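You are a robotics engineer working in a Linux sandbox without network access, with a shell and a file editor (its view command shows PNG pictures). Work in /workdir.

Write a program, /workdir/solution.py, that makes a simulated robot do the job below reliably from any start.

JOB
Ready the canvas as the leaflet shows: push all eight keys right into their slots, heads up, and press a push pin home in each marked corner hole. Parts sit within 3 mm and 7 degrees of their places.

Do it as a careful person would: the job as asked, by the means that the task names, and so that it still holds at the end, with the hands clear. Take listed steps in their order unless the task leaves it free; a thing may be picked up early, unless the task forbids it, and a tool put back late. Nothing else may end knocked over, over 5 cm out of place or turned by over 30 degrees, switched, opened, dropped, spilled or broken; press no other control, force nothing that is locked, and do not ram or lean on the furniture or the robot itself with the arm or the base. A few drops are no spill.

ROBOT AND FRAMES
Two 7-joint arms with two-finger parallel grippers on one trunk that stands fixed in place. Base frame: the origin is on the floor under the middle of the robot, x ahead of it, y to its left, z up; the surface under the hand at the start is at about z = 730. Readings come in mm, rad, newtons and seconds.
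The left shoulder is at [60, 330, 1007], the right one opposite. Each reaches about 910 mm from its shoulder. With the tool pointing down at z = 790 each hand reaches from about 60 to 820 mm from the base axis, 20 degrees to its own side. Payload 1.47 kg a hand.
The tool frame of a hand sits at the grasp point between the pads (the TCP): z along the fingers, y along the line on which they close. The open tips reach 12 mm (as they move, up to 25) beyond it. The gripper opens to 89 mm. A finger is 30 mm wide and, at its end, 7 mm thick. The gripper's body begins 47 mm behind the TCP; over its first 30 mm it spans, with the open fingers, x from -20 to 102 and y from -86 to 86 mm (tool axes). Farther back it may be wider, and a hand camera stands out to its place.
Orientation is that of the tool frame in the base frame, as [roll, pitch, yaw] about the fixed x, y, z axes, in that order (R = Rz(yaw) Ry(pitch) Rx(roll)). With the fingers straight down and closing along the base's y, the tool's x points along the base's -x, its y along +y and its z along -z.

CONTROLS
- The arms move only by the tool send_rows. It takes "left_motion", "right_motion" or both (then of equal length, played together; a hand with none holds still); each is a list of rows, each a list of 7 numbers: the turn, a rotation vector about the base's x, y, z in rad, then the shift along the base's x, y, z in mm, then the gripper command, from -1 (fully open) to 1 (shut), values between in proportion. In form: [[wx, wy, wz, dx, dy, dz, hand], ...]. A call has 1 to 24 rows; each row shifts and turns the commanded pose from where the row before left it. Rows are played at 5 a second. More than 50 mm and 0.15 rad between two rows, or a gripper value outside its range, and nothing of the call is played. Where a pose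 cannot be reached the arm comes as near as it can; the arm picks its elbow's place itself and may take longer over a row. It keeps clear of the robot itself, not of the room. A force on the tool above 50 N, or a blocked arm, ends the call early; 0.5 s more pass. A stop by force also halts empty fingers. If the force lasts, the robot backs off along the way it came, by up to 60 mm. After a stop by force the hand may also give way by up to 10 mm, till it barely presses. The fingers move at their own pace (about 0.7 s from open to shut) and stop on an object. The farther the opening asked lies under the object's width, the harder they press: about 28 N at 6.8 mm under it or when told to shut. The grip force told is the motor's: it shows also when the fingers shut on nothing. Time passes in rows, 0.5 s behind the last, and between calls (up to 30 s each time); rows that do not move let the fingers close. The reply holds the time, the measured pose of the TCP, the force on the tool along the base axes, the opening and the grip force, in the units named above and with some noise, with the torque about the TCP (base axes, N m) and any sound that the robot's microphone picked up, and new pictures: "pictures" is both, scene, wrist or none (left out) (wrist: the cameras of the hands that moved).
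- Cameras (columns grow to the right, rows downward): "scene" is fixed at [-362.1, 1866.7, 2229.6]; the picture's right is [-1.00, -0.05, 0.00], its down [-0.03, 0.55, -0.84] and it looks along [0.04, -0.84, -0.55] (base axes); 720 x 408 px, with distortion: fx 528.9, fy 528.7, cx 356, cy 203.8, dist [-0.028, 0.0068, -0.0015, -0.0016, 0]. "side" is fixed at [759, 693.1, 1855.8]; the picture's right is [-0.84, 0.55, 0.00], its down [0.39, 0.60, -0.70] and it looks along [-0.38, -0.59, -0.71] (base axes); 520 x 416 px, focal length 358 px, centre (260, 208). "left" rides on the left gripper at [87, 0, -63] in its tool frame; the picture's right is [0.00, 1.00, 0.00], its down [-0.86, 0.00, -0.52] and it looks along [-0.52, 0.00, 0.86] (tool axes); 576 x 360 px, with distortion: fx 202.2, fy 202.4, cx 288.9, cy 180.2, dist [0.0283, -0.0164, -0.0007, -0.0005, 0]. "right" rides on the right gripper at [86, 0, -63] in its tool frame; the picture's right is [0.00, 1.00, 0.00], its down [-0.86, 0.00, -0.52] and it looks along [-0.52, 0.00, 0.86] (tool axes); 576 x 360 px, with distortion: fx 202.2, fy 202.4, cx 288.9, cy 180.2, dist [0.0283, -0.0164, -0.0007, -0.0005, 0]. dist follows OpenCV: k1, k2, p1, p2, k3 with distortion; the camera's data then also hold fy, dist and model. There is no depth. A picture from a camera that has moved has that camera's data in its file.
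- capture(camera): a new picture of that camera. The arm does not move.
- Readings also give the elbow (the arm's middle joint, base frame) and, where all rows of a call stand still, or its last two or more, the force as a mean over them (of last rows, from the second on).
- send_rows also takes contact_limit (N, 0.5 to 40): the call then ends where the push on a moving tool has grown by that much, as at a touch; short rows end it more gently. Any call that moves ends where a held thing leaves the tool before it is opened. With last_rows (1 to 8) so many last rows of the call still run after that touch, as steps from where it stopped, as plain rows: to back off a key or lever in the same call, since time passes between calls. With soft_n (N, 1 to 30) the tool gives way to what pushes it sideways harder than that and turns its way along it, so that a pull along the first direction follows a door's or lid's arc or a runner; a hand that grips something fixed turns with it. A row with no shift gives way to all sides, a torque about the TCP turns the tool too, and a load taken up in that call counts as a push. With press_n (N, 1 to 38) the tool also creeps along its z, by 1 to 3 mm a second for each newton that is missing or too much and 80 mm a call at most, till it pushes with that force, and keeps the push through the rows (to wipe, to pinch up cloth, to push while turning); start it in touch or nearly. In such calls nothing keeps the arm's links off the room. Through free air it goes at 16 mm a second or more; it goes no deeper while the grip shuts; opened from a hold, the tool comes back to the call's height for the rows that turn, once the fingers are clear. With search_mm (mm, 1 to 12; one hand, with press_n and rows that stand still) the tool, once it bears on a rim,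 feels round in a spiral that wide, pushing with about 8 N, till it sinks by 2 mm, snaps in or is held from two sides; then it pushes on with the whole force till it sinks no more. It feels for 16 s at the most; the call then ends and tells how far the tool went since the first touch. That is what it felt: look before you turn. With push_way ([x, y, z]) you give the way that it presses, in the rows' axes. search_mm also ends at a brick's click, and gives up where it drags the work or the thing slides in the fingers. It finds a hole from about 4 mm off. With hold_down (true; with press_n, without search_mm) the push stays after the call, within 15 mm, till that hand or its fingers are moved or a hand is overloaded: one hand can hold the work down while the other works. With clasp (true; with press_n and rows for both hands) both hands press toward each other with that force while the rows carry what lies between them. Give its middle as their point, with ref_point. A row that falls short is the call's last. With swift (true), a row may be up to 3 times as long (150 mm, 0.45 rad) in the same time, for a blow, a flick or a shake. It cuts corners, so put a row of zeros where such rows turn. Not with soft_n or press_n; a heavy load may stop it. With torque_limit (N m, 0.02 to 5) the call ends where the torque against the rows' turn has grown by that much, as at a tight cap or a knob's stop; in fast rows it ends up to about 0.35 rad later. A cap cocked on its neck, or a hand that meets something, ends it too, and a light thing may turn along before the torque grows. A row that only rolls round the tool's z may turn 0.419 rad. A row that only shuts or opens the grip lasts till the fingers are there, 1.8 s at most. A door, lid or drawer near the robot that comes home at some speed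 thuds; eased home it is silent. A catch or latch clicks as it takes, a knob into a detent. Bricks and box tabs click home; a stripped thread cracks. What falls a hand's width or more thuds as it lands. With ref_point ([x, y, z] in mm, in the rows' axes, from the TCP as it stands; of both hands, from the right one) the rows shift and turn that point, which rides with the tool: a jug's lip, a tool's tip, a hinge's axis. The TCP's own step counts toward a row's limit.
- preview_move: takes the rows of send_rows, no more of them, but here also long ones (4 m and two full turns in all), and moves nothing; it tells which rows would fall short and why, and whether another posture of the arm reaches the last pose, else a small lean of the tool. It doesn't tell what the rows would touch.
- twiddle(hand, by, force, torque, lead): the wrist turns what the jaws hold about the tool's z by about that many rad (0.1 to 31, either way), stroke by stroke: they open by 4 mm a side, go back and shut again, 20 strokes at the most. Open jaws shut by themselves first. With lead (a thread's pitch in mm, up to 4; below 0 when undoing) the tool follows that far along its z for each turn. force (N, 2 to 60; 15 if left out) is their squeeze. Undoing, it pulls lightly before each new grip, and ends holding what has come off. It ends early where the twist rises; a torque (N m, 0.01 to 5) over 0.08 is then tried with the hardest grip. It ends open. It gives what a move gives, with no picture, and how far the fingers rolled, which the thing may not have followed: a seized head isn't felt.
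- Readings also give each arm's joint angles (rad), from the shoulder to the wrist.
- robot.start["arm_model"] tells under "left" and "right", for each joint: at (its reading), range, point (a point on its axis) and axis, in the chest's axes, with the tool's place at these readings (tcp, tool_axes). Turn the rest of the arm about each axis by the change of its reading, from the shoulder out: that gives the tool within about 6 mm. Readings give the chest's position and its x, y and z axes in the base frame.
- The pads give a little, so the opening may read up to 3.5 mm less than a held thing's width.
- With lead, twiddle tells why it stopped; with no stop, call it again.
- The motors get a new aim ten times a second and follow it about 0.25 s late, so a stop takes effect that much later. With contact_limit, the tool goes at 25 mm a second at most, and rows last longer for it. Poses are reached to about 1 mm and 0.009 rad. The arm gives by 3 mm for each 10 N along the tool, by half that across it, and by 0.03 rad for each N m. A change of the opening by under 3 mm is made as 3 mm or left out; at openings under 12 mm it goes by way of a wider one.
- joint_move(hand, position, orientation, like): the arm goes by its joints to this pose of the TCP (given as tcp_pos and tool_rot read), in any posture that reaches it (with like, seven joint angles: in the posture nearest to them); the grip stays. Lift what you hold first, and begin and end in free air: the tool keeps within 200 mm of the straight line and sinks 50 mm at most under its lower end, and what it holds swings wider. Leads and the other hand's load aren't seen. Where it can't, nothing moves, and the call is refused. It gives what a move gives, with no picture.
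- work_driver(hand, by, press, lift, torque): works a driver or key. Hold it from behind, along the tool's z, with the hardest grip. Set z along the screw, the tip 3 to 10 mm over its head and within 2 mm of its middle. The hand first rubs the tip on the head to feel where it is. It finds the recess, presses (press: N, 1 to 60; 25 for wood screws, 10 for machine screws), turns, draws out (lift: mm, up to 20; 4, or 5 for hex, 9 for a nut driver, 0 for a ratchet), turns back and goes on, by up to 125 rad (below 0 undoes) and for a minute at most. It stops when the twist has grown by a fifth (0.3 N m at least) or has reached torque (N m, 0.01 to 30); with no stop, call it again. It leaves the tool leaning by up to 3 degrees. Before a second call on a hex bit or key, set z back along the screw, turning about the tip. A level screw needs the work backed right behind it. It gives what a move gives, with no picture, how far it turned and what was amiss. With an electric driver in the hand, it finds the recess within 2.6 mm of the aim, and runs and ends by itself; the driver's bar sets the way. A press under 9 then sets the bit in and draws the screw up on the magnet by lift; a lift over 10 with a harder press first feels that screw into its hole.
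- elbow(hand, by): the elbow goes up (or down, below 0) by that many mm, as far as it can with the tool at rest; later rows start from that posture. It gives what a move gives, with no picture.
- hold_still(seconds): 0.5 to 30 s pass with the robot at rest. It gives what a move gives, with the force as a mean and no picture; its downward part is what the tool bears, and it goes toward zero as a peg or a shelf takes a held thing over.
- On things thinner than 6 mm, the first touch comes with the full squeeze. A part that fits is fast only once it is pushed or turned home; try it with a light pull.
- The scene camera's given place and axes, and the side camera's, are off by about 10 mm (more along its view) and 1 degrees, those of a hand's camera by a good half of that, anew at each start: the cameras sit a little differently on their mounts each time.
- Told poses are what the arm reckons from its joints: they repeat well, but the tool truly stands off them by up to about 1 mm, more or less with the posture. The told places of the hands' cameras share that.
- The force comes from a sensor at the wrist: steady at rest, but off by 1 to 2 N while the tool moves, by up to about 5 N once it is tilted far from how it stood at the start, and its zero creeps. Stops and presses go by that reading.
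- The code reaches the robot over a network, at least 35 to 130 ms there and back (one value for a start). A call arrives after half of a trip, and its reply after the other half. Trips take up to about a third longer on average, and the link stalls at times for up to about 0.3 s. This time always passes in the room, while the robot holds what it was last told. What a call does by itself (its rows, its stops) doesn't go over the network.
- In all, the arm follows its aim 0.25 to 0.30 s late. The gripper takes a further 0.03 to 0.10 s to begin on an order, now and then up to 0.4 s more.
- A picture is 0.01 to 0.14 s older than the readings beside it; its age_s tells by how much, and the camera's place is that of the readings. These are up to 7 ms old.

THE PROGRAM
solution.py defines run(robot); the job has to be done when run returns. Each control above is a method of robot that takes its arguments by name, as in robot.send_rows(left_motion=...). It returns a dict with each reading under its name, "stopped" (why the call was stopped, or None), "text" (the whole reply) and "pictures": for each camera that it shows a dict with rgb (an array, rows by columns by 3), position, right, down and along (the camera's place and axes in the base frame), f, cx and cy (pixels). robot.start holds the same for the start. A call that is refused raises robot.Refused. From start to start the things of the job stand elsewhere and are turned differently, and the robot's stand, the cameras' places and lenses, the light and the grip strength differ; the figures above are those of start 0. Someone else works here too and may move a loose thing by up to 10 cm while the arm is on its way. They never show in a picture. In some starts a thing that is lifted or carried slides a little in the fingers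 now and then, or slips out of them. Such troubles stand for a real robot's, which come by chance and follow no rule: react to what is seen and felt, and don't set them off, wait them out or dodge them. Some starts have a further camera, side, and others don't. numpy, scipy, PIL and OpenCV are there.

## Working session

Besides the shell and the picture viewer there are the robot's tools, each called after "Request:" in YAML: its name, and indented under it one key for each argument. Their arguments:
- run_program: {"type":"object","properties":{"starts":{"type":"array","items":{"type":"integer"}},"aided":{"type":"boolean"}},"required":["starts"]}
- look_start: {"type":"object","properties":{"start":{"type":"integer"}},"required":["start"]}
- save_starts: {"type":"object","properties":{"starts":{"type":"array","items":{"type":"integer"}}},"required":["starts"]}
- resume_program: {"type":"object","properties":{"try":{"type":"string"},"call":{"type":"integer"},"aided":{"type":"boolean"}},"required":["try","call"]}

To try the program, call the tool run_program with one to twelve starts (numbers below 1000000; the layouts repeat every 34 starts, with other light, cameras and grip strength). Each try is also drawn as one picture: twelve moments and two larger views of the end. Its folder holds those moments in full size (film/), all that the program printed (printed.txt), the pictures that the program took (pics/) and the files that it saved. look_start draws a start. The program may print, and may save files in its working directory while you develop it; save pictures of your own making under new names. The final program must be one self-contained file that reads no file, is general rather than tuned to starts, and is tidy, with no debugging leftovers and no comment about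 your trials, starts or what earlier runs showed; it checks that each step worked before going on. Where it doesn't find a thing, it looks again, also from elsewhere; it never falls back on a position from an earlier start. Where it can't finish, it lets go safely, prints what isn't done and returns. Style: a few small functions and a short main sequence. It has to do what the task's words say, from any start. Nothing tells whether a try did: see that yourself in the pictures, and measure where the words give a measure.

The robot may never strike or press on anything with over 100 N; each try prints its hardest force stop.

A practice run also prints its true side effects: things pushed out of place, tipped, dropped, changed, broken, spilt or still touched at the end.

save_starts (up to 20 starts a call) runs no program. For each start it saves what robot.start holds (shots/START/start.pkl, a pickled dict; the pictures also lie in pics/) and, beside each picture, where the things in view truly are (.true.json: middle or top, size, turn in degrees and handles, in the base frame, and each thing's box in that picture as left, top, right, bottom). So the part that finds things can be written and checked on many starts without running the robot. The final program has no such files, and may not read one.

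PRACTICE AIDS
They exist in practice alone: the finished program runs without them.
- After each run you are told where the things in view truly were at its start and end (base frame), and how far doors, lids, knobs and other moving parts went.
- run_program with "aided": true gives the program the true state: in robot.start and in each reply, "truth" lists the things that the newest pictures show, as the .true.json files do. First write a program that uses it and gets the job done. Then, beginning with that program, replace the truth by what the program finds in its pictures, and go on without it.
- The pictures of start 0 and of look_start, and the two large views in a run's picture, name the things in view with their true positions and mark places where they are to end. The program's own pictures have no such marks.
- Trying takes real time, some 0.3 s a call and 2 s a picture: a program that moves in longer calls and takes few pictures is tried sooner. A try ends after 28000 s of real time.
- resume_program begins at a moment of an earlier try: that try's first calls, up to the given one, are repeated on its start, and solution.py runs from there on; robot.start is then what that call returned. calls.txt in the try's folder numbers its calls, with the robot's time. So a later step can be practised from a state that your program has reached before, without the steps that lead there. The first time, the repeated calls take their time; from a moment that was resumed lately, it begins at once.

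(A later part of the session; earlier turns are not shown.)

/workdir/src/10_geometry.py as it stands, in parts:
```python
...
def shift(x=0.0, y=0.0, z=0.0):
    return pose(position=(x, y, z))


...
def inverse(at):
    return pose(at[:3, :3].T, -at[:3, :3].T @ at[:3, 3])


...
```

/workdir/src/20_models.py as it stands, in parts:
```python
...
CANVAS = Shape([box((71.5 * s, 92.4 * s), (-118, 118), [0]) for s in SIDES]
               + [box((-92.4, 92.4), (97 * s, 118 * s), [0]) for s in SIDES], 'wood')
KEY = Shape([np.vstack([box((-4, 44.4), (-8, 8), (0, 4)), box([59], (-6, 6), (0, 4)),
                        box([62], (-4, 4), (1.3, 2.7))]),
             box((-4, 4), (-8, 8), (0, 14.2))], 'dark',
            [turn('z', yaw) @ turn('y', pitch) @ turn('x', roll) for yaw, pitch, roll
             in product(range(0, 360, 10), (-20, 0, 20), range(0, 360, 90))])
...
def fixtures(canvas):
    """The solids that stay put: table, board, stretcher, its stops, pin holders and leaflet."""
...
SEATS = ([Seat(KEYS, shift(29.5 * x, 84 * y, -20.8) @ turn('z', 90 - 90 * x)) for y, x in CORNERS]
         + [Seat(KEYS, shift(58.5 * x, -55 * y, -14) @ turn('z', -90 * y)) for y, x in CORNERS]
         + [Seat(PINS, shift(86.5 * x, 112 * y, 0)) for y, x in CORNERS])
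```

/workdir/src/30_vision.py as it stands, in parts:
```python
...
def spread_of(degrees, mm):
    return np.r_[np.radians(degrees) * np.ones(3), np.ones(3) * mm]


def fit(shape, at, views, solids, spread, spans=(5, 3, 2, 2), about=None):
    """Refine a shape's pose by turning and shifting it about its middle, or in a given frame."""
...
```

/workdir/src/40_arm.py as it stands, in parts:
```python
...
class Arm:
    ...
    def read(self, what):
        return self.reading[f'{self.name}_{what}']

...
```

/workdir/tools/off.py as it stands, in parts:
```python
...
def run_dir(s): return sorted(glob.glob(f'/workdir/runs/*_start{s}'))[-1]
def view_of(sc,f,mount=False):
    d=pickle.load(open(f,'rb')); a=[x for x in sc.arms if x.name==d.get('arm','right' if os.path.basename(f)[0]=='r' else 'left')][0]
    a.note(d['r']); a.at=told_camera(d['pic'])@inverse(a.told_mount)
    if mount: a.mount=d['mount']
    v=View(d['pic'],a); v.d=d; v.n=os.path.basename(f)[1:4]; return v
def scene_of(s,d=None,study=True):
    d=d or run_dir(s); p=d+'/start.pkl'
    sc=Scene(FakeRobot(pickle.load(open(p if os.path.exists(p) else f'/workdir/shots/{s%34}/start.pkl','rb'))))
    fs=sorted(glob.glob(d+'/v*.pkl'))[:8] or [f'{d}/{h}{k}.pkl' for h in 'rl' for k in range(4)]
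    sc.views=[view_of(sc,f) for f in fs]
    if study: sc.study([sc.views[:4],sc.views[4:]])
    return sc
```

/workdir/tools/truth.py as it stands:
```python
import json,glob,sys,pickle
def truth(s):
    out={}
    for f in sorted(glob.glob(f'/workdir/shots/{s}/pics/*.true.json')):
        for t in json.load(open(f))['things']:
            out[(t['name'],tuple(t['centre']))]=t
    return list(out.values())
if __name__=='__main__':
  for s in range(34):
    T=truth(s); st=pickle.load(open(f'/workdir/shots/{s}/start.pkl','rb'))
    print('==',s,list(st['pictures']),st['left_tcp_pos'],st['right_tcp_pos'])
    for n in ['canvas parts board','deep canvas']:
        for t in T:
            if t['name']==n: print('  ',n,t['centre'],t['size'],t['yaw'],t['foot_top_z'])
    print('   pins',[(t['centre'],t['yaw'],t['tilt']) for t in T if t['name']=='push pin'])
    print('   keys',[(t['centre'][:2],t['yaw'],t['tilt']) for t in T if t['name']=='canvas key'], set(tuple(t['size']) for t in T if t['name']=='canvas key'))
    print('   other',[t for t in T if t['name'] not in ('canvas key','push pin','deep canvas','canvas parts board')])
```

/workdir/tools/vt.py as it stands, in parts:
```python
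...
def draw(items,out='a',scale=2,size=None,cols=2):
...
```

View /workdir/view/a.png

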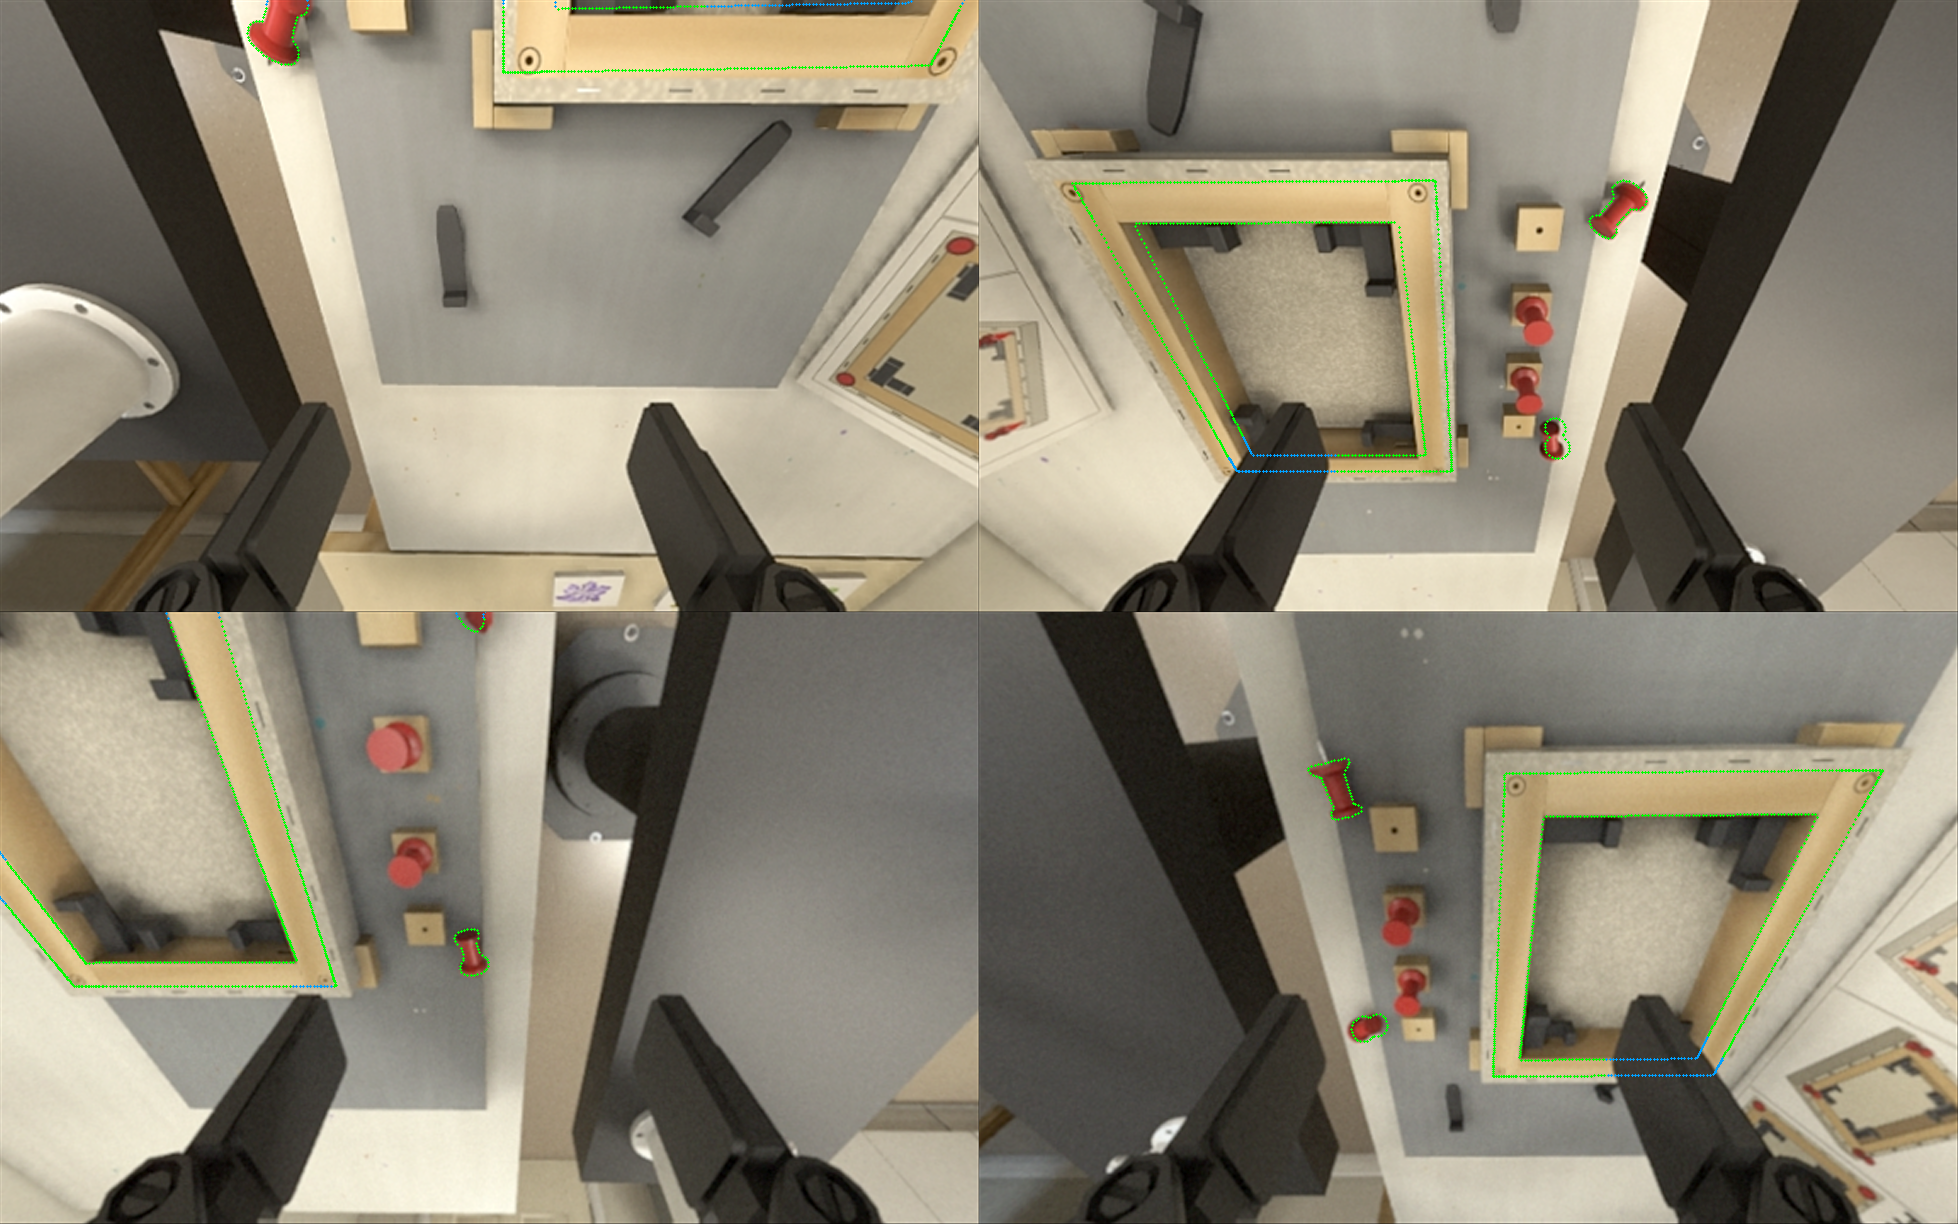

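```bash
cd /workdir && cat > /tmp/t.py <<'EOF'
exec(open('/workdir/tools/off.py').read())
D=[]
for s,ns in ((102,((10,0),(34,1),(45,2),(48,3),(89,4),(121,5),(162,6))),(109,((19,0),(22,1)))):
    d=run_dir(s); sc=scene_of(s,d,True); C=sc.canvas
    for n,k in ns:
        v=view_of(sc,f'{d}/v{n:03}.pkl',True)
        C0=C if n<90 else shift(y=-17)@C
        K,sc_=fit(CANVAS,C0,[v],(),spread_of((.1,.1,.5),(3,3,1)),(8,5,3,2,2))
        at,score=fit(KEY,K@SEATS[k].at,[v],fixtures(K),spread_of(1,1.5))
        print(s,n,k,round(sc_,2),round(score,2),(inverse(K@SEATS[k].at)@at)[:3,3])
        D.append((v,[(KEY,at)]))
draw(D,scale=3.5,size=(600,420),cols=3)
EOF
python3 /tmp/t.py
```

```text
102 10 0 0.96 1.0 [-0.13  0.24 -0.29]
102 34 1 0.87 0.59 [-0.    1.16 -0.5 ]
102 45 2 0.89 0.99 [ 0.07 -1.19 -1.1 ]
102 48 3 0.85 0.47 [ 0.22 -1.27 -0.56]
102 89 4 0.98 0.65 [ 0.15  2.61 -0.19]
102 121 5 0.96 0.3 [0.18 0.77 0.04]
102 162 6 0.95 0.74 [ 0.39 -2.9   0.11]
109 19 0 0.86 0.98 [-0.18  1.09 -0.61]
109 22 1 0.8 0.49 [ 0.2  -0.06 -0.05]
```

View /workdir/view/a.png

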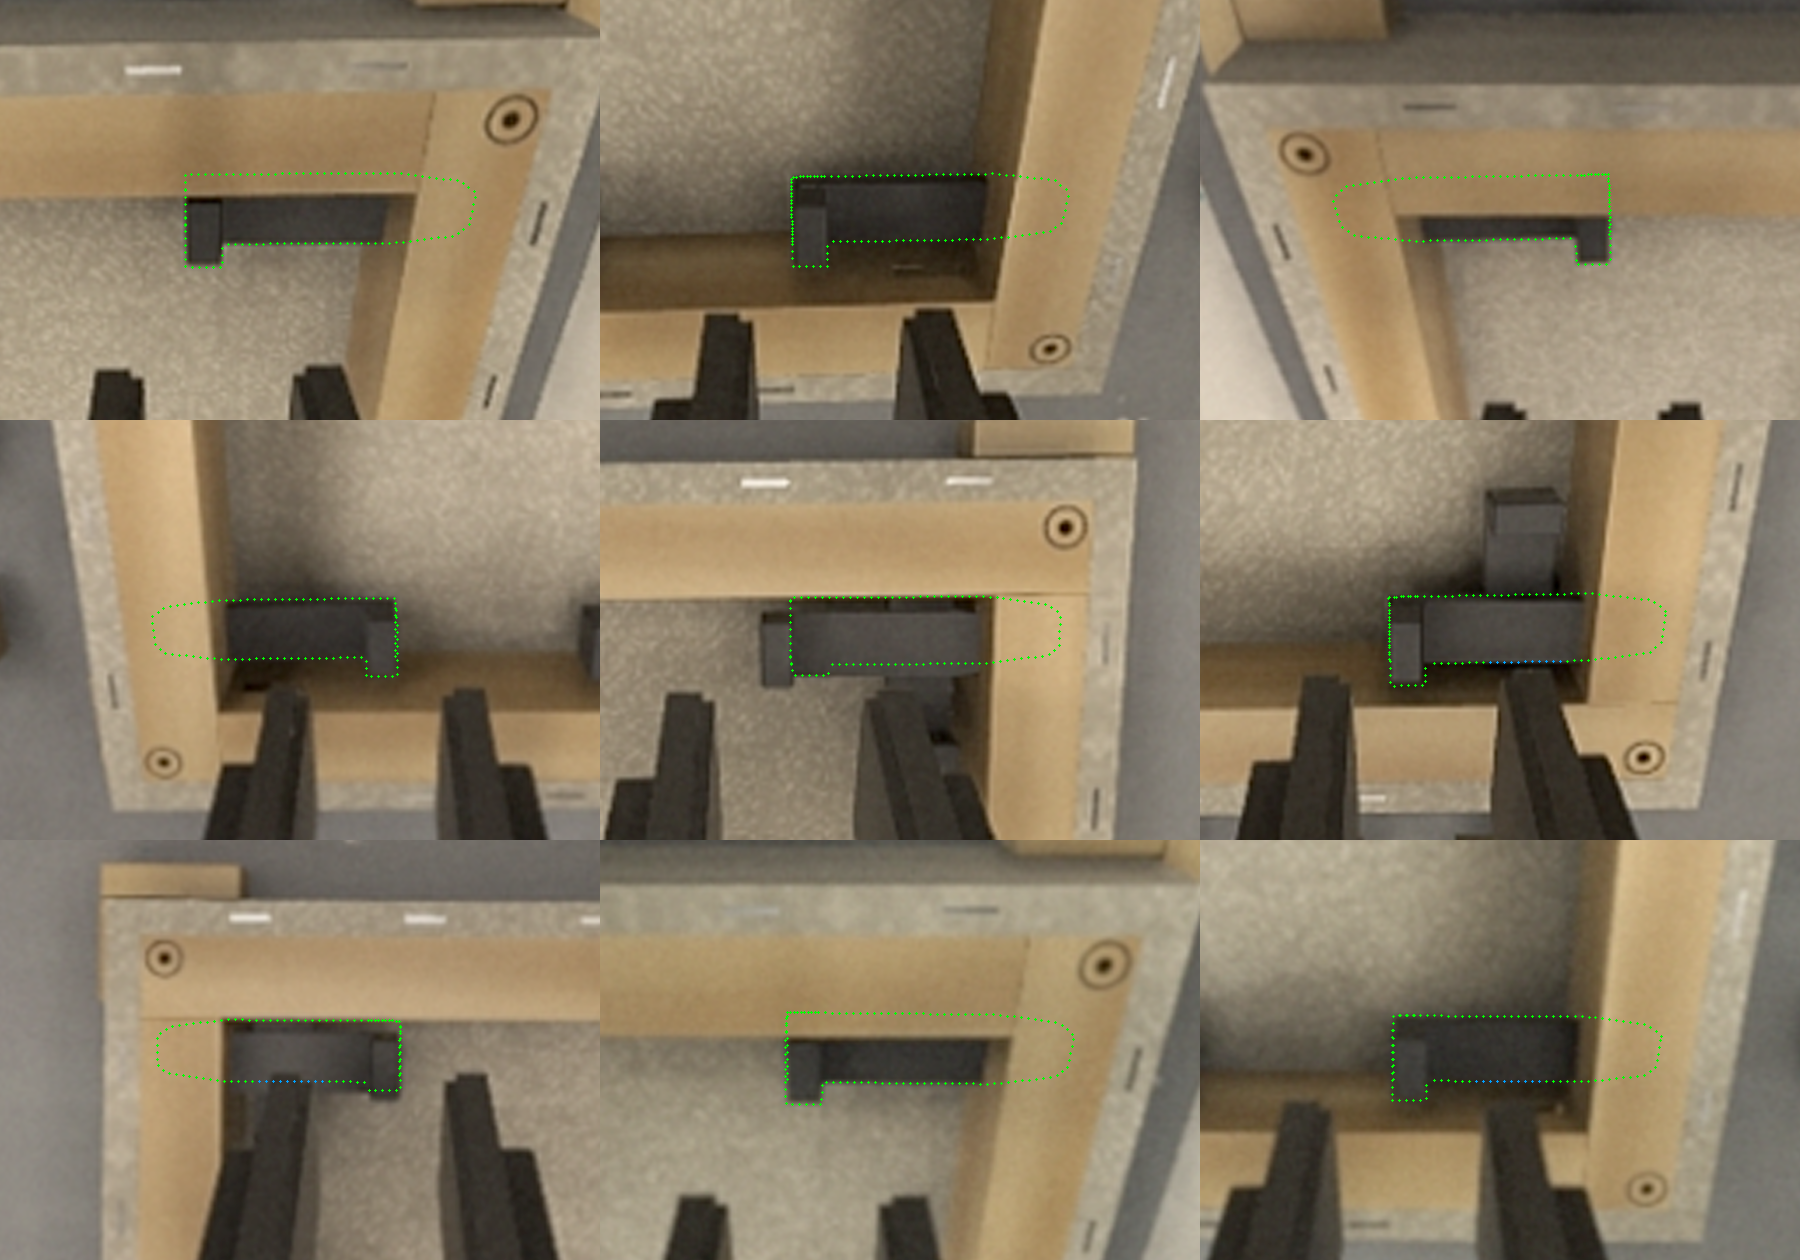

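```bash
cd /workdir && for r in 004_start0 005_start20 006_start20; do echo == $r; cut -c1-230 runs/$r/printed.txt | head -48; done; cat tools/leaf.py
```

```text
== 004_start0
[{'name': 'canvas key', 'centre': [501.0, 233.0, 748.0], 'size': [66.0, 16.0, 15.0], 'yaw': -94.0, 'tilt': 0, 'foot_top_z': [741.0, 755.0]}, {'name': 'canvas key', 'centre': [501.0, -193.0, 748.0], 'size': [66.0, 16.0, 15.0], 'yaw
clock: 2.6
left_tcp_pos: [350.6, 449.6, 1050.0]
left_tool_rot: [3.142, 0.0, -3.142]
left_wrist_force: [-0.1, 0.2, 0.0]
left_torque: [-0.03, -0.01, 0.01]
left_width: 88.8
left_grasp_force: 0.0
left_joint angles: [0.841, -0.96, -0.775, 2.267, -0.613, 1.653, -2.871]
left_elbow: [-57.9, 517.0, 1206.0]
right_tcp_pos: [445.9, -123.7, 1060.1]
right_tool_rot: [3.142, 0.0, 3.14]
right_wrist_force: [0.0, 0.1, -0.2]
right_torque: [-0.01, 0.0, 0.0]
right_width: 88.8
right_grasp_force: 0.2
right_joint angles: [0.81, -0.148, -0.295, 1.929, -0.044, 1.356, -2.613]
right_elbow: [74.9, -336.0, 1303.9]
left joints allow a turn about the tool's z of: [0.873, -6.283]
chest position: [-0.1, 0.1, 1006.9]
chest axes: [[1.0, 0.0, 0.0], [0.0, 1.0, 0.0], [0.0, 0.0, 1.0]]
['stopped', 'text', 'clock', 'left_tcp_pos', 'left_tool_rot', 'left_wrist_force', 'left_torque', 'left_width', 'left_grasp_force', 'left_joint angles', 'left_elbow', 'right_tcp_pos', 'right_tool_rot', 'right_wrist_force', 'right_t
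 right [767.0, -60.1, 1034.1] [3.138, 0.558, 3.138] F [-0.1, 0.0, 0.6] T [-0.01, 0.02, -0.02] w 88.8 0.2 q [0.62, 0.665, -0.325, 1.154, -0.021, 0.827, -2.714] t 6.7
 right [796.0, -59.4, 1015.9] [-3.138, 0.786, -3.138] F [-0.3, 0.1, 0.3] T [-0.03, 0.01, -0.02] w 88.8 0.0 q [0.686, 0.686, -0.415, 1.323, -0.134, 0.454, -2.59] t 8.0
 right [806.7, 39.2, 1033.3] [-3.138, 0.735, -3.138] F [-0.7, 0.1, 0.5] T [-0.01, -0.03, -0.02] w 88.8 0.0 q [0.614, 1.126, -0.337, 0.431, -0.082, 0.965, -2.553] t 9.4
 right [806.4, -158.0, 1029.2] [3.138, 0.728, -3.141] F [-0.4, -0.1, 0.6] T [0.0, 0.02, 0.0] w 88.8 0.0 q [0.494, 0.592, -0.323, 1.393, -0.021, 0.475, -2.838] t 12.0
 right [647.8, 19.7, 867.3] [3.14, -0.002, -3.141] F [-0.2, 0.1, 0.7] T [-0.01, -0.02, -0.02] w 88.8 0.0 q [0.613, 0.883, -0.141, 1.026, 0.119, 1.241, -2.658] t 16.4
 right [676.9, -29.3, 812.9] [3.14, -0.002, -3.141] F [-0.1, 0.0, 0.2] T [0.0, -0.01, 0.0] w 88.8 0.0 q [0.55, 0.948, -0.171, 1.073, 0.155, 1.133, -2.759] t 18.3
 right [675.2, 49.5, 811.4] [3.138, 0.0, -3.141] F [0.2, -0.2, -0.2] T [0.02, 0.05, 0.0] w 88.8 0.0 q [0.581, 1.29, -0.129, 0.45, 0.127, 1.405, -2.618] t 20.3
 right [507.3, -10.8, 811.5] [-3.142, 0.004, 3.14] F [-0.1, -0.4, 0.1] T [0.03, -0.01, 0.0] w 88.8 0.0 q [0.716, 0.461, -0.105, 1.901, 0.063, 0.782, -2.562] t 22.4
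 right [486.5, 110.6, 797.2] [-3.134, 0.0, -3.138] F [-0.2, 0.4, -0.4] T [-0.05, -0.02, -0.02] w 88.8 0.0 q [0.834, 0.679, -0.038, 1.581, 0.026, 0.887, -2.358] t 24.1
STOP stopped in row 8 (right hand): the force on the tool passed its limit at 50 N (the readings are from after the stop); the commanded pose is now the measured one
 right [550.9, -160.3, 787.4] [3.117, -0.005, -3.135] F [-0.2, 0.1, -0.4] T [-0.02, 0.02, 0.01] w 88.8 0.0 q [0.44, 0.424, -0.119, 2.044, 0.117, 0.675, -2.908] t 26.5
clock: 26.5
left_tcp_pos: [351.0, 449.2, 1049.9]
left_tool_rot: [3.142, 0.0, 3.14]
left_wrist_force: [0.1, 0.4, -0.4]
left_torque: [-0.05, 0.01, 0.0]
left_width: 88.8
left_grasp_force: 0.1
left_joint angles: [0.841, -0.958, -0.775, 2.267, -0.613, 1.651, -2.871]
left_elbow: [-58.1, 516.9, 1206.0]
right_tcp_pos: [550.9, -160.3, 787.4]
right_tool_rot: [3.117, -0.005, -3.135]
right_wrist_force: [-0.2, 0.1, -0.4]
right_torque: [-0.02, 0.02, 0.01]
right_width: 88.8
right_grasp_force: 0.0
== 005_start20
{'stopped': None, 'text': 'right hand would fall short: row 1, 2, 3 (row 1: the arm is stretched; short by 194.0 mm and 0.0 rad; another posture of the arm reaches the last pose)', 'right hand would fall short': 'row 1, 2, 3 (row 
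0 right [507.0, 20.6, 903.5] [3.14, 0.002, -3.142] F [0.0, -0.2, 0.4] T [0.05, 0.0, 0.0] w 88.8 0.0 q [0.833, 0.389, -0.194, 1.726, 0.086, 1.033, -2.532] t 4.5
1 right [529.6, 19.5, 878.0] [-3.14, -0.351, -3.14] F [0.0, -0.9, 0.1] T [0.12, -0.01, -0.04] w 88.8 0.1 q [0.665, 0.745, -0.157, 1.208, 0.281, 1.506, -2.674] t 6.0
2 right [409.9, 19.6, 869.0] [-3.138, 0.264, -3.14] F [-0.3, 0.5, 0.1] T [-0.07, -0.03, -0.02] w 88.8 0.1 q [1.075, 0.117, -0.237, 2.264, -0.3, 0.609, -2.068] t 7.7
3 right [499.2, 1.8, 903.7] [3.138, -0.005, 2.354] F [0.0, -0.1, 0.2] T [0.02, 0.0, 0.01] w 88.8 0.0 q [0.949, 0.34, -0.342, 1.81, 0.14, 1.011, -1.805] t 9.7
4 right [534.3, -34.8, 818.9] [-3.142, 0.001, 2.358] F [-0.7, 0.0, 0.5] T [0.02, -0.12, 0.01] w 88.8 0.0 q [0.838, 0.494, -0.312, 1.85, 0.195, 0.827, -1.93] t 11.0
5 right [481.0, -7.8, 904.8] [3.142, -0.002, 1.566] F [-0.1, 0.1, 0.3] T [0.0, -0.01, 0.0] w 88.8 0.0 q [1.087, 0.29, -0.475, 1.895, 0.159, 0.993, -1.023] t 12.9
6 right [479.3, -30.0, 876.6] [3.14, -0.344, 1.574] F [0.0, -0.7, -1.5] T [0.16, 0.0, 0.0] w 88.8 0.1 q [0.925, 0.183, -0.401, 2.164, 0.578, 0.712, -1.463] t 14.2
7 right [480.5, 89.5, 870.0] [3.136, 0.26, 1.565] F [0.1, 0.0, 1.1] T [0.03, -0.01, -0.01] w 88.8 0.0 q [1.159, 0.717, -0.449, 1.353, 0.106, 1.311, -0.819] t 15.9
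8 right [460.1, 1.1, 902.8] [-3.133, 0.002, 0.792] F [-0.2, 0.1, 0.2] T [0.0, -0.02, 0.0] w 88.8 0.0 q [1.281, 0.283, -0.642, 1.939, 0.213, 0.988, -0.255] t 18.0
9 right [425.8, -35.2, 820.4] [3.138, -0.007, 0.784] F [-0.4, -0.3, 0.2] T [0.05, -0.07, 0.0] w 88.8 0.1 q [1.279, 0.265, -0.606, 2.229, 0.23, 0.698, -0.271] t 19.3
10 right [453.1, 20.0, 902.9] [-3.138, 0.009, -0.003] F [-0.1, -0.1, 0.2] T [0.02, -0.03, 0.0] w 88.8 0.0 q [1.398, 0.333, -0.744, 1.904, 0.274, 1.011, 0.536] t 21.2
11 right [429.3, 21.4, 878.0] [3.14, -0.356, 0.003] F [-0.2, 1.0, 0.1] T [-0.13, -0.01, -0.05] w 88.8 0.1 q [1.716, 0.185, -0.899, 2.267, -0.237, 0.532, 1.03] t 22.6
12 right [549.9, 19.9, 869.1] [-3.14, 0.264, 0.005] F [-0.1, -0.6, 0.3] T [0.08, -0.02, -0.01] w 88.8 0.1 q [0.904, 0.812, -0.548, 1.216, 0.506, 1.471, 0.332] t 24.4
13 right [461.0, 38.2, 903.8] [-3.142, -0.002, -0.791] F [-0.7, -0.4, 0.3] T [0.06, -0.1, 0.0] w 88.8 0.0 q [1.478, 0.435, -0.845, 1.822, 0.37, 1.051, 1.281] t 26.4
14 right [426.4, 74.1, 818.1] [3.138, 0.002, -0.789] F [0.0, -0.3, 0.2] T [0.04, -0.03, 0.01] w 88.8 0.1 q [1.478, 0.562, -0.723, 1.89, 0.48, 0.873, 1.302] t 27.7
15 right [479.0, 47.9, 904.2] [-3.14, 0.004, -1.567] F [-0.6, -0.5, -0.3] T [0.06, -0.1, -0.01] w 88.8 0.0 q [1.51, 0.56, -0.948, 1.724, 0.503, 1.117, 1.976] t 29.6
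16 right [480.6, 70.0, 878.2] [-3.138, -0.353, -1.572] F [-0.1, 0.3, 1.5] T [0.05, -0.02, 0.01] w 88.8 0.1 q [1.417, 0.874, -0.894, 1.312, 0.367, 1.445, 2.145] t 31.1
17 right [478.9, -49.5, 868.6] [3.14, 0.264, -1.573] F [-0.2, -0.4, -0.6] T [0.08, -0.03, 0.0] w 88.8 0.1 q [1.442, 0.29, -0.965, 2.155, 0.677, 0.803, 1.607] t 32.9
 right [401.5, -301.7, 1001.2] [3.136, 0.267, 3.142] F [0.3, 0.9, 0.2] T [-0.14, 0.05, -0.04] w 88.8 0.1 q [1.234, -1.103, -0.803, 2.536, -0.89, 1.368, -2.309] t 41.1
0 left [507.4, 19.8, 903.9] [-3.14, -0.002, -3.14] F [0.6, -0.7, -0.1] T [0.07, 0.09, 0.0] w 88.8 0.0 q [2.843, -0.555, -2.065, 1.808, -0.541, 1.112, -2.171] t 45.6
1 left [409.8, 21.0, 868.7] [3.14, 0.264, -3.142] F [1.0, -0.2, 0.1] T [0.02, 0.16, 0.01] w 88.8 0.1 q [2.637, -0.105, -1.859, 2.365, -0.504, 0.614, -1.977] t 47.1
2 left [499.9, 38.3, 904.3] [-3.142, 0.002, -2.358] F [-0.2, -0.6, -0.1] T [0.08, -0.03, -0.01] w 88.8 0.1 q [2.805, -0.459, -2.091, 1.89, -0.457, 1.059, -1.456] t 49.0
3 left [479.9, 47.7, 903.7] [-3.141, 0.002, -1.566] F [0.0, 0.0, 0.0] T [0.01, -0.01, 0.0] w 88.8 0.0 q [2.747, -0.363, -2.065, 1.988, -0.38, 1.011, -0.702] t 51.0
4 left [479.8, -40.5, 872.2] [3.14, 0.236, -1.573] F [0.1, -0.1, 0.0] T [0.02, 0.01, 0.0] w 88.8 0.0 q [3.061, -1.164, -1.663, 1.499, -1.199, 1.747, -0.185] t 52.5
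5 left [461.5, 39.5, 904.7] [-3.14, -0.002, -0.78] F [-0.3, -0.2, -0.1] T [0.03, -0.05, 0.01] w 88.8 0.2 q [2.536, -1.108, -1.463, 1.953, -1.105, 1.492, 0.572] t 54.5
6 left [453.5, 19.6, 903.5] [-3.14, 0.002, -0.004] F [0.1, 0.0, -0.2] T [-0.01, 0.0, 0.0] w 88.8 0.0 q [2.587, -0.998, -1.534, 1.939, -1.019, 1.407, 1.344] t 56.4
7 left [549.7, 20.7, 869.0] [3.138, 0.265, -0.002] F [-0.3, 0.8, 0.3] T [-0.11, -0.08, 0.02] w 88.8 0.1 q [2.904, -1.169, -1.77, 1.323, -0.904, 1.625, 1.023] t 57.7
8 left [461.3, 0.4, 903.8] [-3.138, -0.002, 0.785] F [-0.4, 0.1, 0.2] T [-0.01, -0.06, 0.0] w 88.8 0.1 q [2.674, -0.874, -1.653, 1.876, -0.913, 1.318, 2.077] t 60.4
9 left [479.3, -5.8, 903.4] [3.138, -0.002, 1.576] F [-0.1, 0.4, -0.8] T [-0.06, -0.02, 0.0] w 88.8 0.1 q [2.752, -0.771, -1.789, 1.817, -0.806, 1.244, 2.779] t 62.3
10 left [480.0, 87.8, 869.2] [-3.14, 0.258, 1.564] F [0.2, -0.2, -0.8] T [0.0, 0.03, 0.0] w 88.8 0.1 q [2.208, -0.887, -1.623, 2.189, -0.86, 0.932, 2.606] t 64.4
 left [398.1, 299.3, 997.8] [-3.14, 0.258, 3.136] F [0.5, -0.5, -0.2] T [0.08, 0.06, 0.02] w 88.8 0.0 q [1.888, -1.754, -0.749, 2.471, -1.272, 2.119, -1.976] t 73.3
clock: 73.3
left_tcp_pos: [398.1, 299.3, 997.8]
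left_tool_rot: [-3.14, 0.258, 3.136]
left_wrist_force: [0.5, -0.5, -0.2]
left_torque: [0.08, 0.06, 0.02]
left_width: 88.8
left_grasp_force: 0.0
left_joint angles: [1.888, -1.754, -0.749, 2.471, -1.272, 2.119, -1.976]
left_elbow: [186.0, 599.1, 992.0]
right_tcp_pos: [401.3, -301.1, 1001.4]
right_tool_rot: [3.136, 0.267, 3.138]
right_wrist_force: [-0.3, 0.5, 0.1]
right_torque: [-0.07, -0.05, -0.02]
right_width: 88.8
right_grasp_force: 0.0
right_joint angles: [1.232, -1.1, -0.801, 2.534, -0.888, 1.367, -2.306]
== 006_start20
 left [480.1, 329.4, 999.8] [-3.138, -0.004, 2.644] F [0.4, -0.1, 0.3] T [0.02, 0.06, 0.0] w 88.8 0.1 q [1.67, -1.016, -1.154, 2.061, -0.888, 1.627, -2.909] t 2.0
['head pan, tilt: [-0.056, 1.038]']
 right [480.3, -200.6, 949.9] [3.14, -0.002, 3.141] F [0.0, -0.1, -0.2] T [0.02, -0.01, 0.01] w 88.8 0.0 q [0.719, -0.087, -0.41, 2.18, -0.038, 1.042, -2.813] t 3.1
['head pan, tilt: [-0.056, 1.038]']
closed right [480.0, -200.0, 949.9] [3.14, 0.002, -3.142] F [0.1, -0.1, 0.3] T [0.02, 0.01, 0.0] w 0.0 22.9 q [0.719, -0.087, -0.41, 2.182, -0.038, 1.038, -2.81] t 4.5
   err [-0.5 -1.1  0.5] [ 0.03 -0.11 -0.02]
   err [ 0.2  0.6 -0.4] [ 0.03 -0.11 -0.02]
   err [-0.1 -0.6 -0.3] [ 0.02  0.4  -0.02]
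STOP stopped in row 13 (right hand): the force on the tool changed by as much as was asked; the commanded pose now lies on the row's line, as far along as the tool got
touch right [574.4, -260.3, 766.2] [3.14, -0.007, -3.142] F [-0.2, -0.1, 0.3] T [0.02, -0.03, 0.01] w 0.0 21.8 q [0.133, 0.473, 0.002, 2.037, 0.002, 0.639, -3.009] t 11.9
["right joints allow a turn about the tool's z of: [6.283, -0.698]", 'head pan, tilt: [-0.056, 1.038]', "stopped in row 13 (right hand): the force on the tool changed by as much as was asked; the commanded pose now lies on the row
still right [574.4, -260.3, 766.2] [-3.142, -0.007, -3.142] F [-0.2, -0.2, 0.4] T [0.02, -0.03, 0.01] w 0.0 22.4 q [0.133, 0.473, 0.002, 2.037, 0.002, 0.639, -3.009] t 13.0
+1 right [574.4, -260.3, 766.2] [-3.142, -0.007, -3.142] F [-0.8, -0.4, 2.5] T [0.03, -0.03, 0.0] w 0.0 21.9 q [0.133, 0.473, 0.002, 2.037, 0.002, 0.639, -3.009] t 14.0
+2 right [574.4, -260.3, 766.1] [3.142, -0.005, -3.142] F [-2.0, -0.5, 4.6] T [0.03, -0.05, 0.01] w 0.0 22.0 q [0.133, 0.473, 0.002, 2.039, 0.002, 0.637, -3.009] t 15.0
   err [-0.28  0.43 -0.5 ] [0.32 0.02 0.01]
   err [-0.18 -0.17 -0.1 ] [-0.21 -0.01  0.13]
gripped right [455.7, -221.5, 770.9] [-3.138, 0.0, -3.089] F [-0.2, -0.4, 0.6] T [0.07, -0.05, 0.0] w 8.1 28.0 q [0.204, 0.19, 0.061, 2.468, -0.033, 0.485, -2.902] t 23.6
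 right [480.0, -39.4, 900.4] [-3.142, 0.0, -3.087] F [-0.1, 0.1, 0.4] T [-0.01, -0.02, 0.01] w 8.1 27.7 q [0.384, 0.209, 0.234, 1.986, -0.059, 0.951, -2.548] t 26.8
 left [478.8, 288.3, 978.9] [-3.004, 0.372, 2.232] F [0.8, -0.5, -0.7] T [0.03, 0.09, -0.04] w 88.8 0.0 q [2.044, -2.026, -0.78, 2.196, -1.391, 2.079, -3.058] t 29.3
 right [480.3, -39.5, 901.1] [-3.141, 0.002, 1.621] F [-0.3, 0.0, 0.3] T [0.01, -0.04, 0.01] w 8.1 28.2 q [0.503, 0.206, 0.108, 1.984, -0.03, 0.955, -0.995] t 32.4
   err [0.7 0.3 0.3] [ 0.23  0.03 -0.1 ]
   err [-1.3 -0.4 -0.3] [0.23 0.03 0.01]
in0 right [488.9, -57.3, 786.2] [-3.141, -0.004, 1.571] F [-0.2, -0.2, 0.2] T [0.04, -0.03, 0.0] w 8.1 27.6 q [0.527, 0.396, 0.04, 2.089, -0.021, 0.654, -0.991] t 39.1
["right joints allow a turn about the tool's z of: [4.712, -2.793]", 'head pan, tilt: [-0.056, 1.038]']
in1 right [491.1, -57.4, 786.2] [-3.141, -0.004, 1.571] F [-0.4, -0.1, -0.2] T [0.01, -0.06, 0.0] w 8.1 27.7 q [0.525, 0.401, 0.04, 2.08, -0.021, 0.658, -0.993] t 40.4
["right joints allow a turn about the tool's z of: [4.712, -2.793]", 'head pan, tilt: [-0.056, 1.038]']
in2 right [494.6, -57.6, 786.1] [-3.141, -0.004, 1.571] F [-0.2, 0.2, 0.1] T [-0.02, -0.04, 0.01] w 8.1 28.1 q [0.522, 0.408, 0.038, 2.07, -0.021, 0.661, -0.997] t 41.6
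["right joints allow a turn about the tool's z of: [4.712, -2.793]", 'head pan, tilt: [-0.056, 1.038]']
in3 right [497.4, -57.0, 786.0] [-3.141, -0.004, 1.571] F [-0.6, 0.0, 0.0] T [0.01, -0.09, 0.0] w 8.1 27.9 q [0.52, 0.417, 0.038, 2.058, -0.021, 0.667, -1.0] t 42.9
["right joints allow a turn about the tool's z of: [4.712, -2.793]", 'head pan, tilt: [-0.056, 1.038]']
in4 right [501.0, -56.7, 786.0] [-3.141, -0.004, 1.571] F [-0.4, 0.1, 0.2] T [-0.02, -0.07, 0.01] w 8.1 28.1 q [0.517, 0.424, 0.038, 2.046, -0.021, 0.672, -1.004] t 44.1
["right joints allow a turn about the tool's z of: [4.712, -2.618]", 'head pan, tilt: [-0.056, 1.038]']
in5 right [503.3, -57.2, 785.9] [-3.141, -0.004, 1.571] F [-0.6, 0.0, 0.2] T [0.0, -0.09, 0.01] w 8.1 28.5 q [0.515, 0.429, 0.038, 2.039, -0.021, 0.674, -1.005] t 45.3
["right joints allow a turn about the tool's z of: [4.712, -2.618]", 'head pan, tilt: [-0.056, 1.038]']
in6 right [506.2, -57.4, 786.1] [-3.139, -0.004, 1.571] F [-0.5, -0.5, -0.8] T [0.06, 0.0, -0.01] w 8.1 28.2 q [0.511, 0.436, 0.038, 2.025, -0.019, 0.681, -1.011] t 46.5
["right joints allow a turn about the tool's z of: [4.712, -2.618]", 'head pan, tilt: [-0.056, 1.038]']
in7 right [510.1, -57.1, 786.1] [-3.141, -0.004, 1.571] F [-0.4, 0.0, -0.3] T [0.01, -0.06, -0.01] w 8.1 27.7 q [0.508, 0.443, 0.037, 2.012, -0.021, 0.684, -1.012] t 47.9
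["right joints allow a turn about the tool's z of: [4.712, -2.618]", 'head pan, tilt: [-0.056, 1.038]']
in8 right [510.8, -56.9, 786.0] [-3.138, -0.002, 1.571] F [-3.9, -0.2, 1.1] T [0.02, -0.05, -0.02] w 8.1 27.4 q [0.508, 0.449, 0.038, 2.005, -0.021, 0.689, -1.014] t 49.1
["right joints allow a turn about the tool's z of: [4.712, -2.618]", 'head pan, tilt: [-0.056, 1.038]']
in9 right [511.0, -56.7, 785.9] [-3.135, 0.0, 1.571] F [-8.2, -1.1, 2.9] T [0.02, -0.02, -0.09] w 8.1 27.8 q [0.506, 0.452, 0.038, 2.0, -0.021, 0.696, -1.014] t 50.3
["right joints allow a turn about the tool's z of: [4.712, -2.618]", 'head pan, tilt: [-0.056, 1.038]']
in10 right [511.4, -56.4, 785.8] [-3.129, 0.006, 1.569] F [-13.0, -1.8, 4.0] T [0.0, 0.11, -0.17] w 8.1 27.5 q [0.508, 0.457, 0.038, 1.99, -0.023, 0.709, -1.011] t 51.5
["right joints allow a turn about the tool's z of: [4.712, -2.618]", 'head pan, tilt: [-0.056, 1.038]']
in11 right [511.7, -56.0, 785.5] [-3.124, 0.007, 1.569] F [-19.1, -3.2, 6.7] T [0.0, 0.16, -0.24] w 8.1 27.7 q [0.506, 0.463, 0.038, 1.979, -0.021, 0.719, -1.011] t 52.8
["right joints allow a turn about the tool's z of: [4.712, -2.618]", 'head pan, tilt: [-0.056, 1.038]']
[{'name': 'canvas key', 'centre': [351.0, 233.0, 748.0], 'size': [66.0, 16.0, 15.0], 'yaw': -94.0, 'tilt': 0, 'foot_top_z': [741.0, 755.0]}, {'name': 'canvas key', 'centre': [351.0, -193.0, 748.0], 'size': [66.0, 16.0, 15.0], 'yaw
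exec(open('/workdir/src/10_geometry.py').read())
np.set_printoptions(suppress=True,precision=2)
W=np.array([[-127,-101.5,0],[127,101.5,0],[127,-101.5,0],[-97,71.5,0],[97,71.5,0],[-97,-71.5,0],[-127,-101.5,-36],[127,-101.5,-36],[127,101.5,-36]])
I=np.array([(52,848),(1649,452),(1265,1162),(480,263),(1447,523),(246,782),(60,966),(1261,1278),(1645,580)],float)
def proj(z,P):
    M=np.r_[z,1].reshape(3,4); q=np.c_[P,np.ones(len(P))]@M.T; return q[:,:2]/q[:,2:]
A=np.linalg.lstsq(np.c_[W,np.ones(len(W))],I,rcond=None)[0].T
z=least_squares(lambda z:np.r_[(proj(z,W)-I).ravel()],np.r_[A.ravel(),0,0,0],x_scale='jac').x
print('res',(proj(z,W)-I).ravel())
H=np.array([[-112,86.5],[112,86.5],[-112,-86.5],[112,-86.5]])
pin=np.vstack([lathe((11,0),(11,2.2)),lathe((8.9,25.7),(8.9,28.1))])
for h,t,b in zip(H,(37,350,685,969),(226,531,855,1135)):
    for g in (0,2,4):
        q=proj(z,pin+[*h,g]); print(g,round(q[:,1].min()-t,1),round(q[:,1].max()-b,1),q[:,0].min().round(),q[:,0].max().round(),end=' | ')
    print()
im=cv2.imread('view/a.png')
key=[box([-4,4],[-8,8],[0,14.2])]
for sx in (1,-1):
  for sy in (1,-1):
    for T in (shift(sx*(97-42),sy*58.5,-11.9-2.1)@turn('z',0 if sx>0 else 180), shift(sx*84,sy*(71.5-42),-18.75-2.1)@turn('z',90*sy)):
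        q=proj(z,carry(T,key[0])); cv2.polylines(im,[cv2.convexHull(q.round().astype(int))],True,(0,255,0),1)
        q=proj(z,carry(T,box([-4,4],[-8,8],[14.2]))); cv2.polylines(im,[cv2.convexHull(q.round().astype(int))],True,(0,255,255),1)
cv2.imwrite('view/b.png',im[250:1100,200:1500])
```

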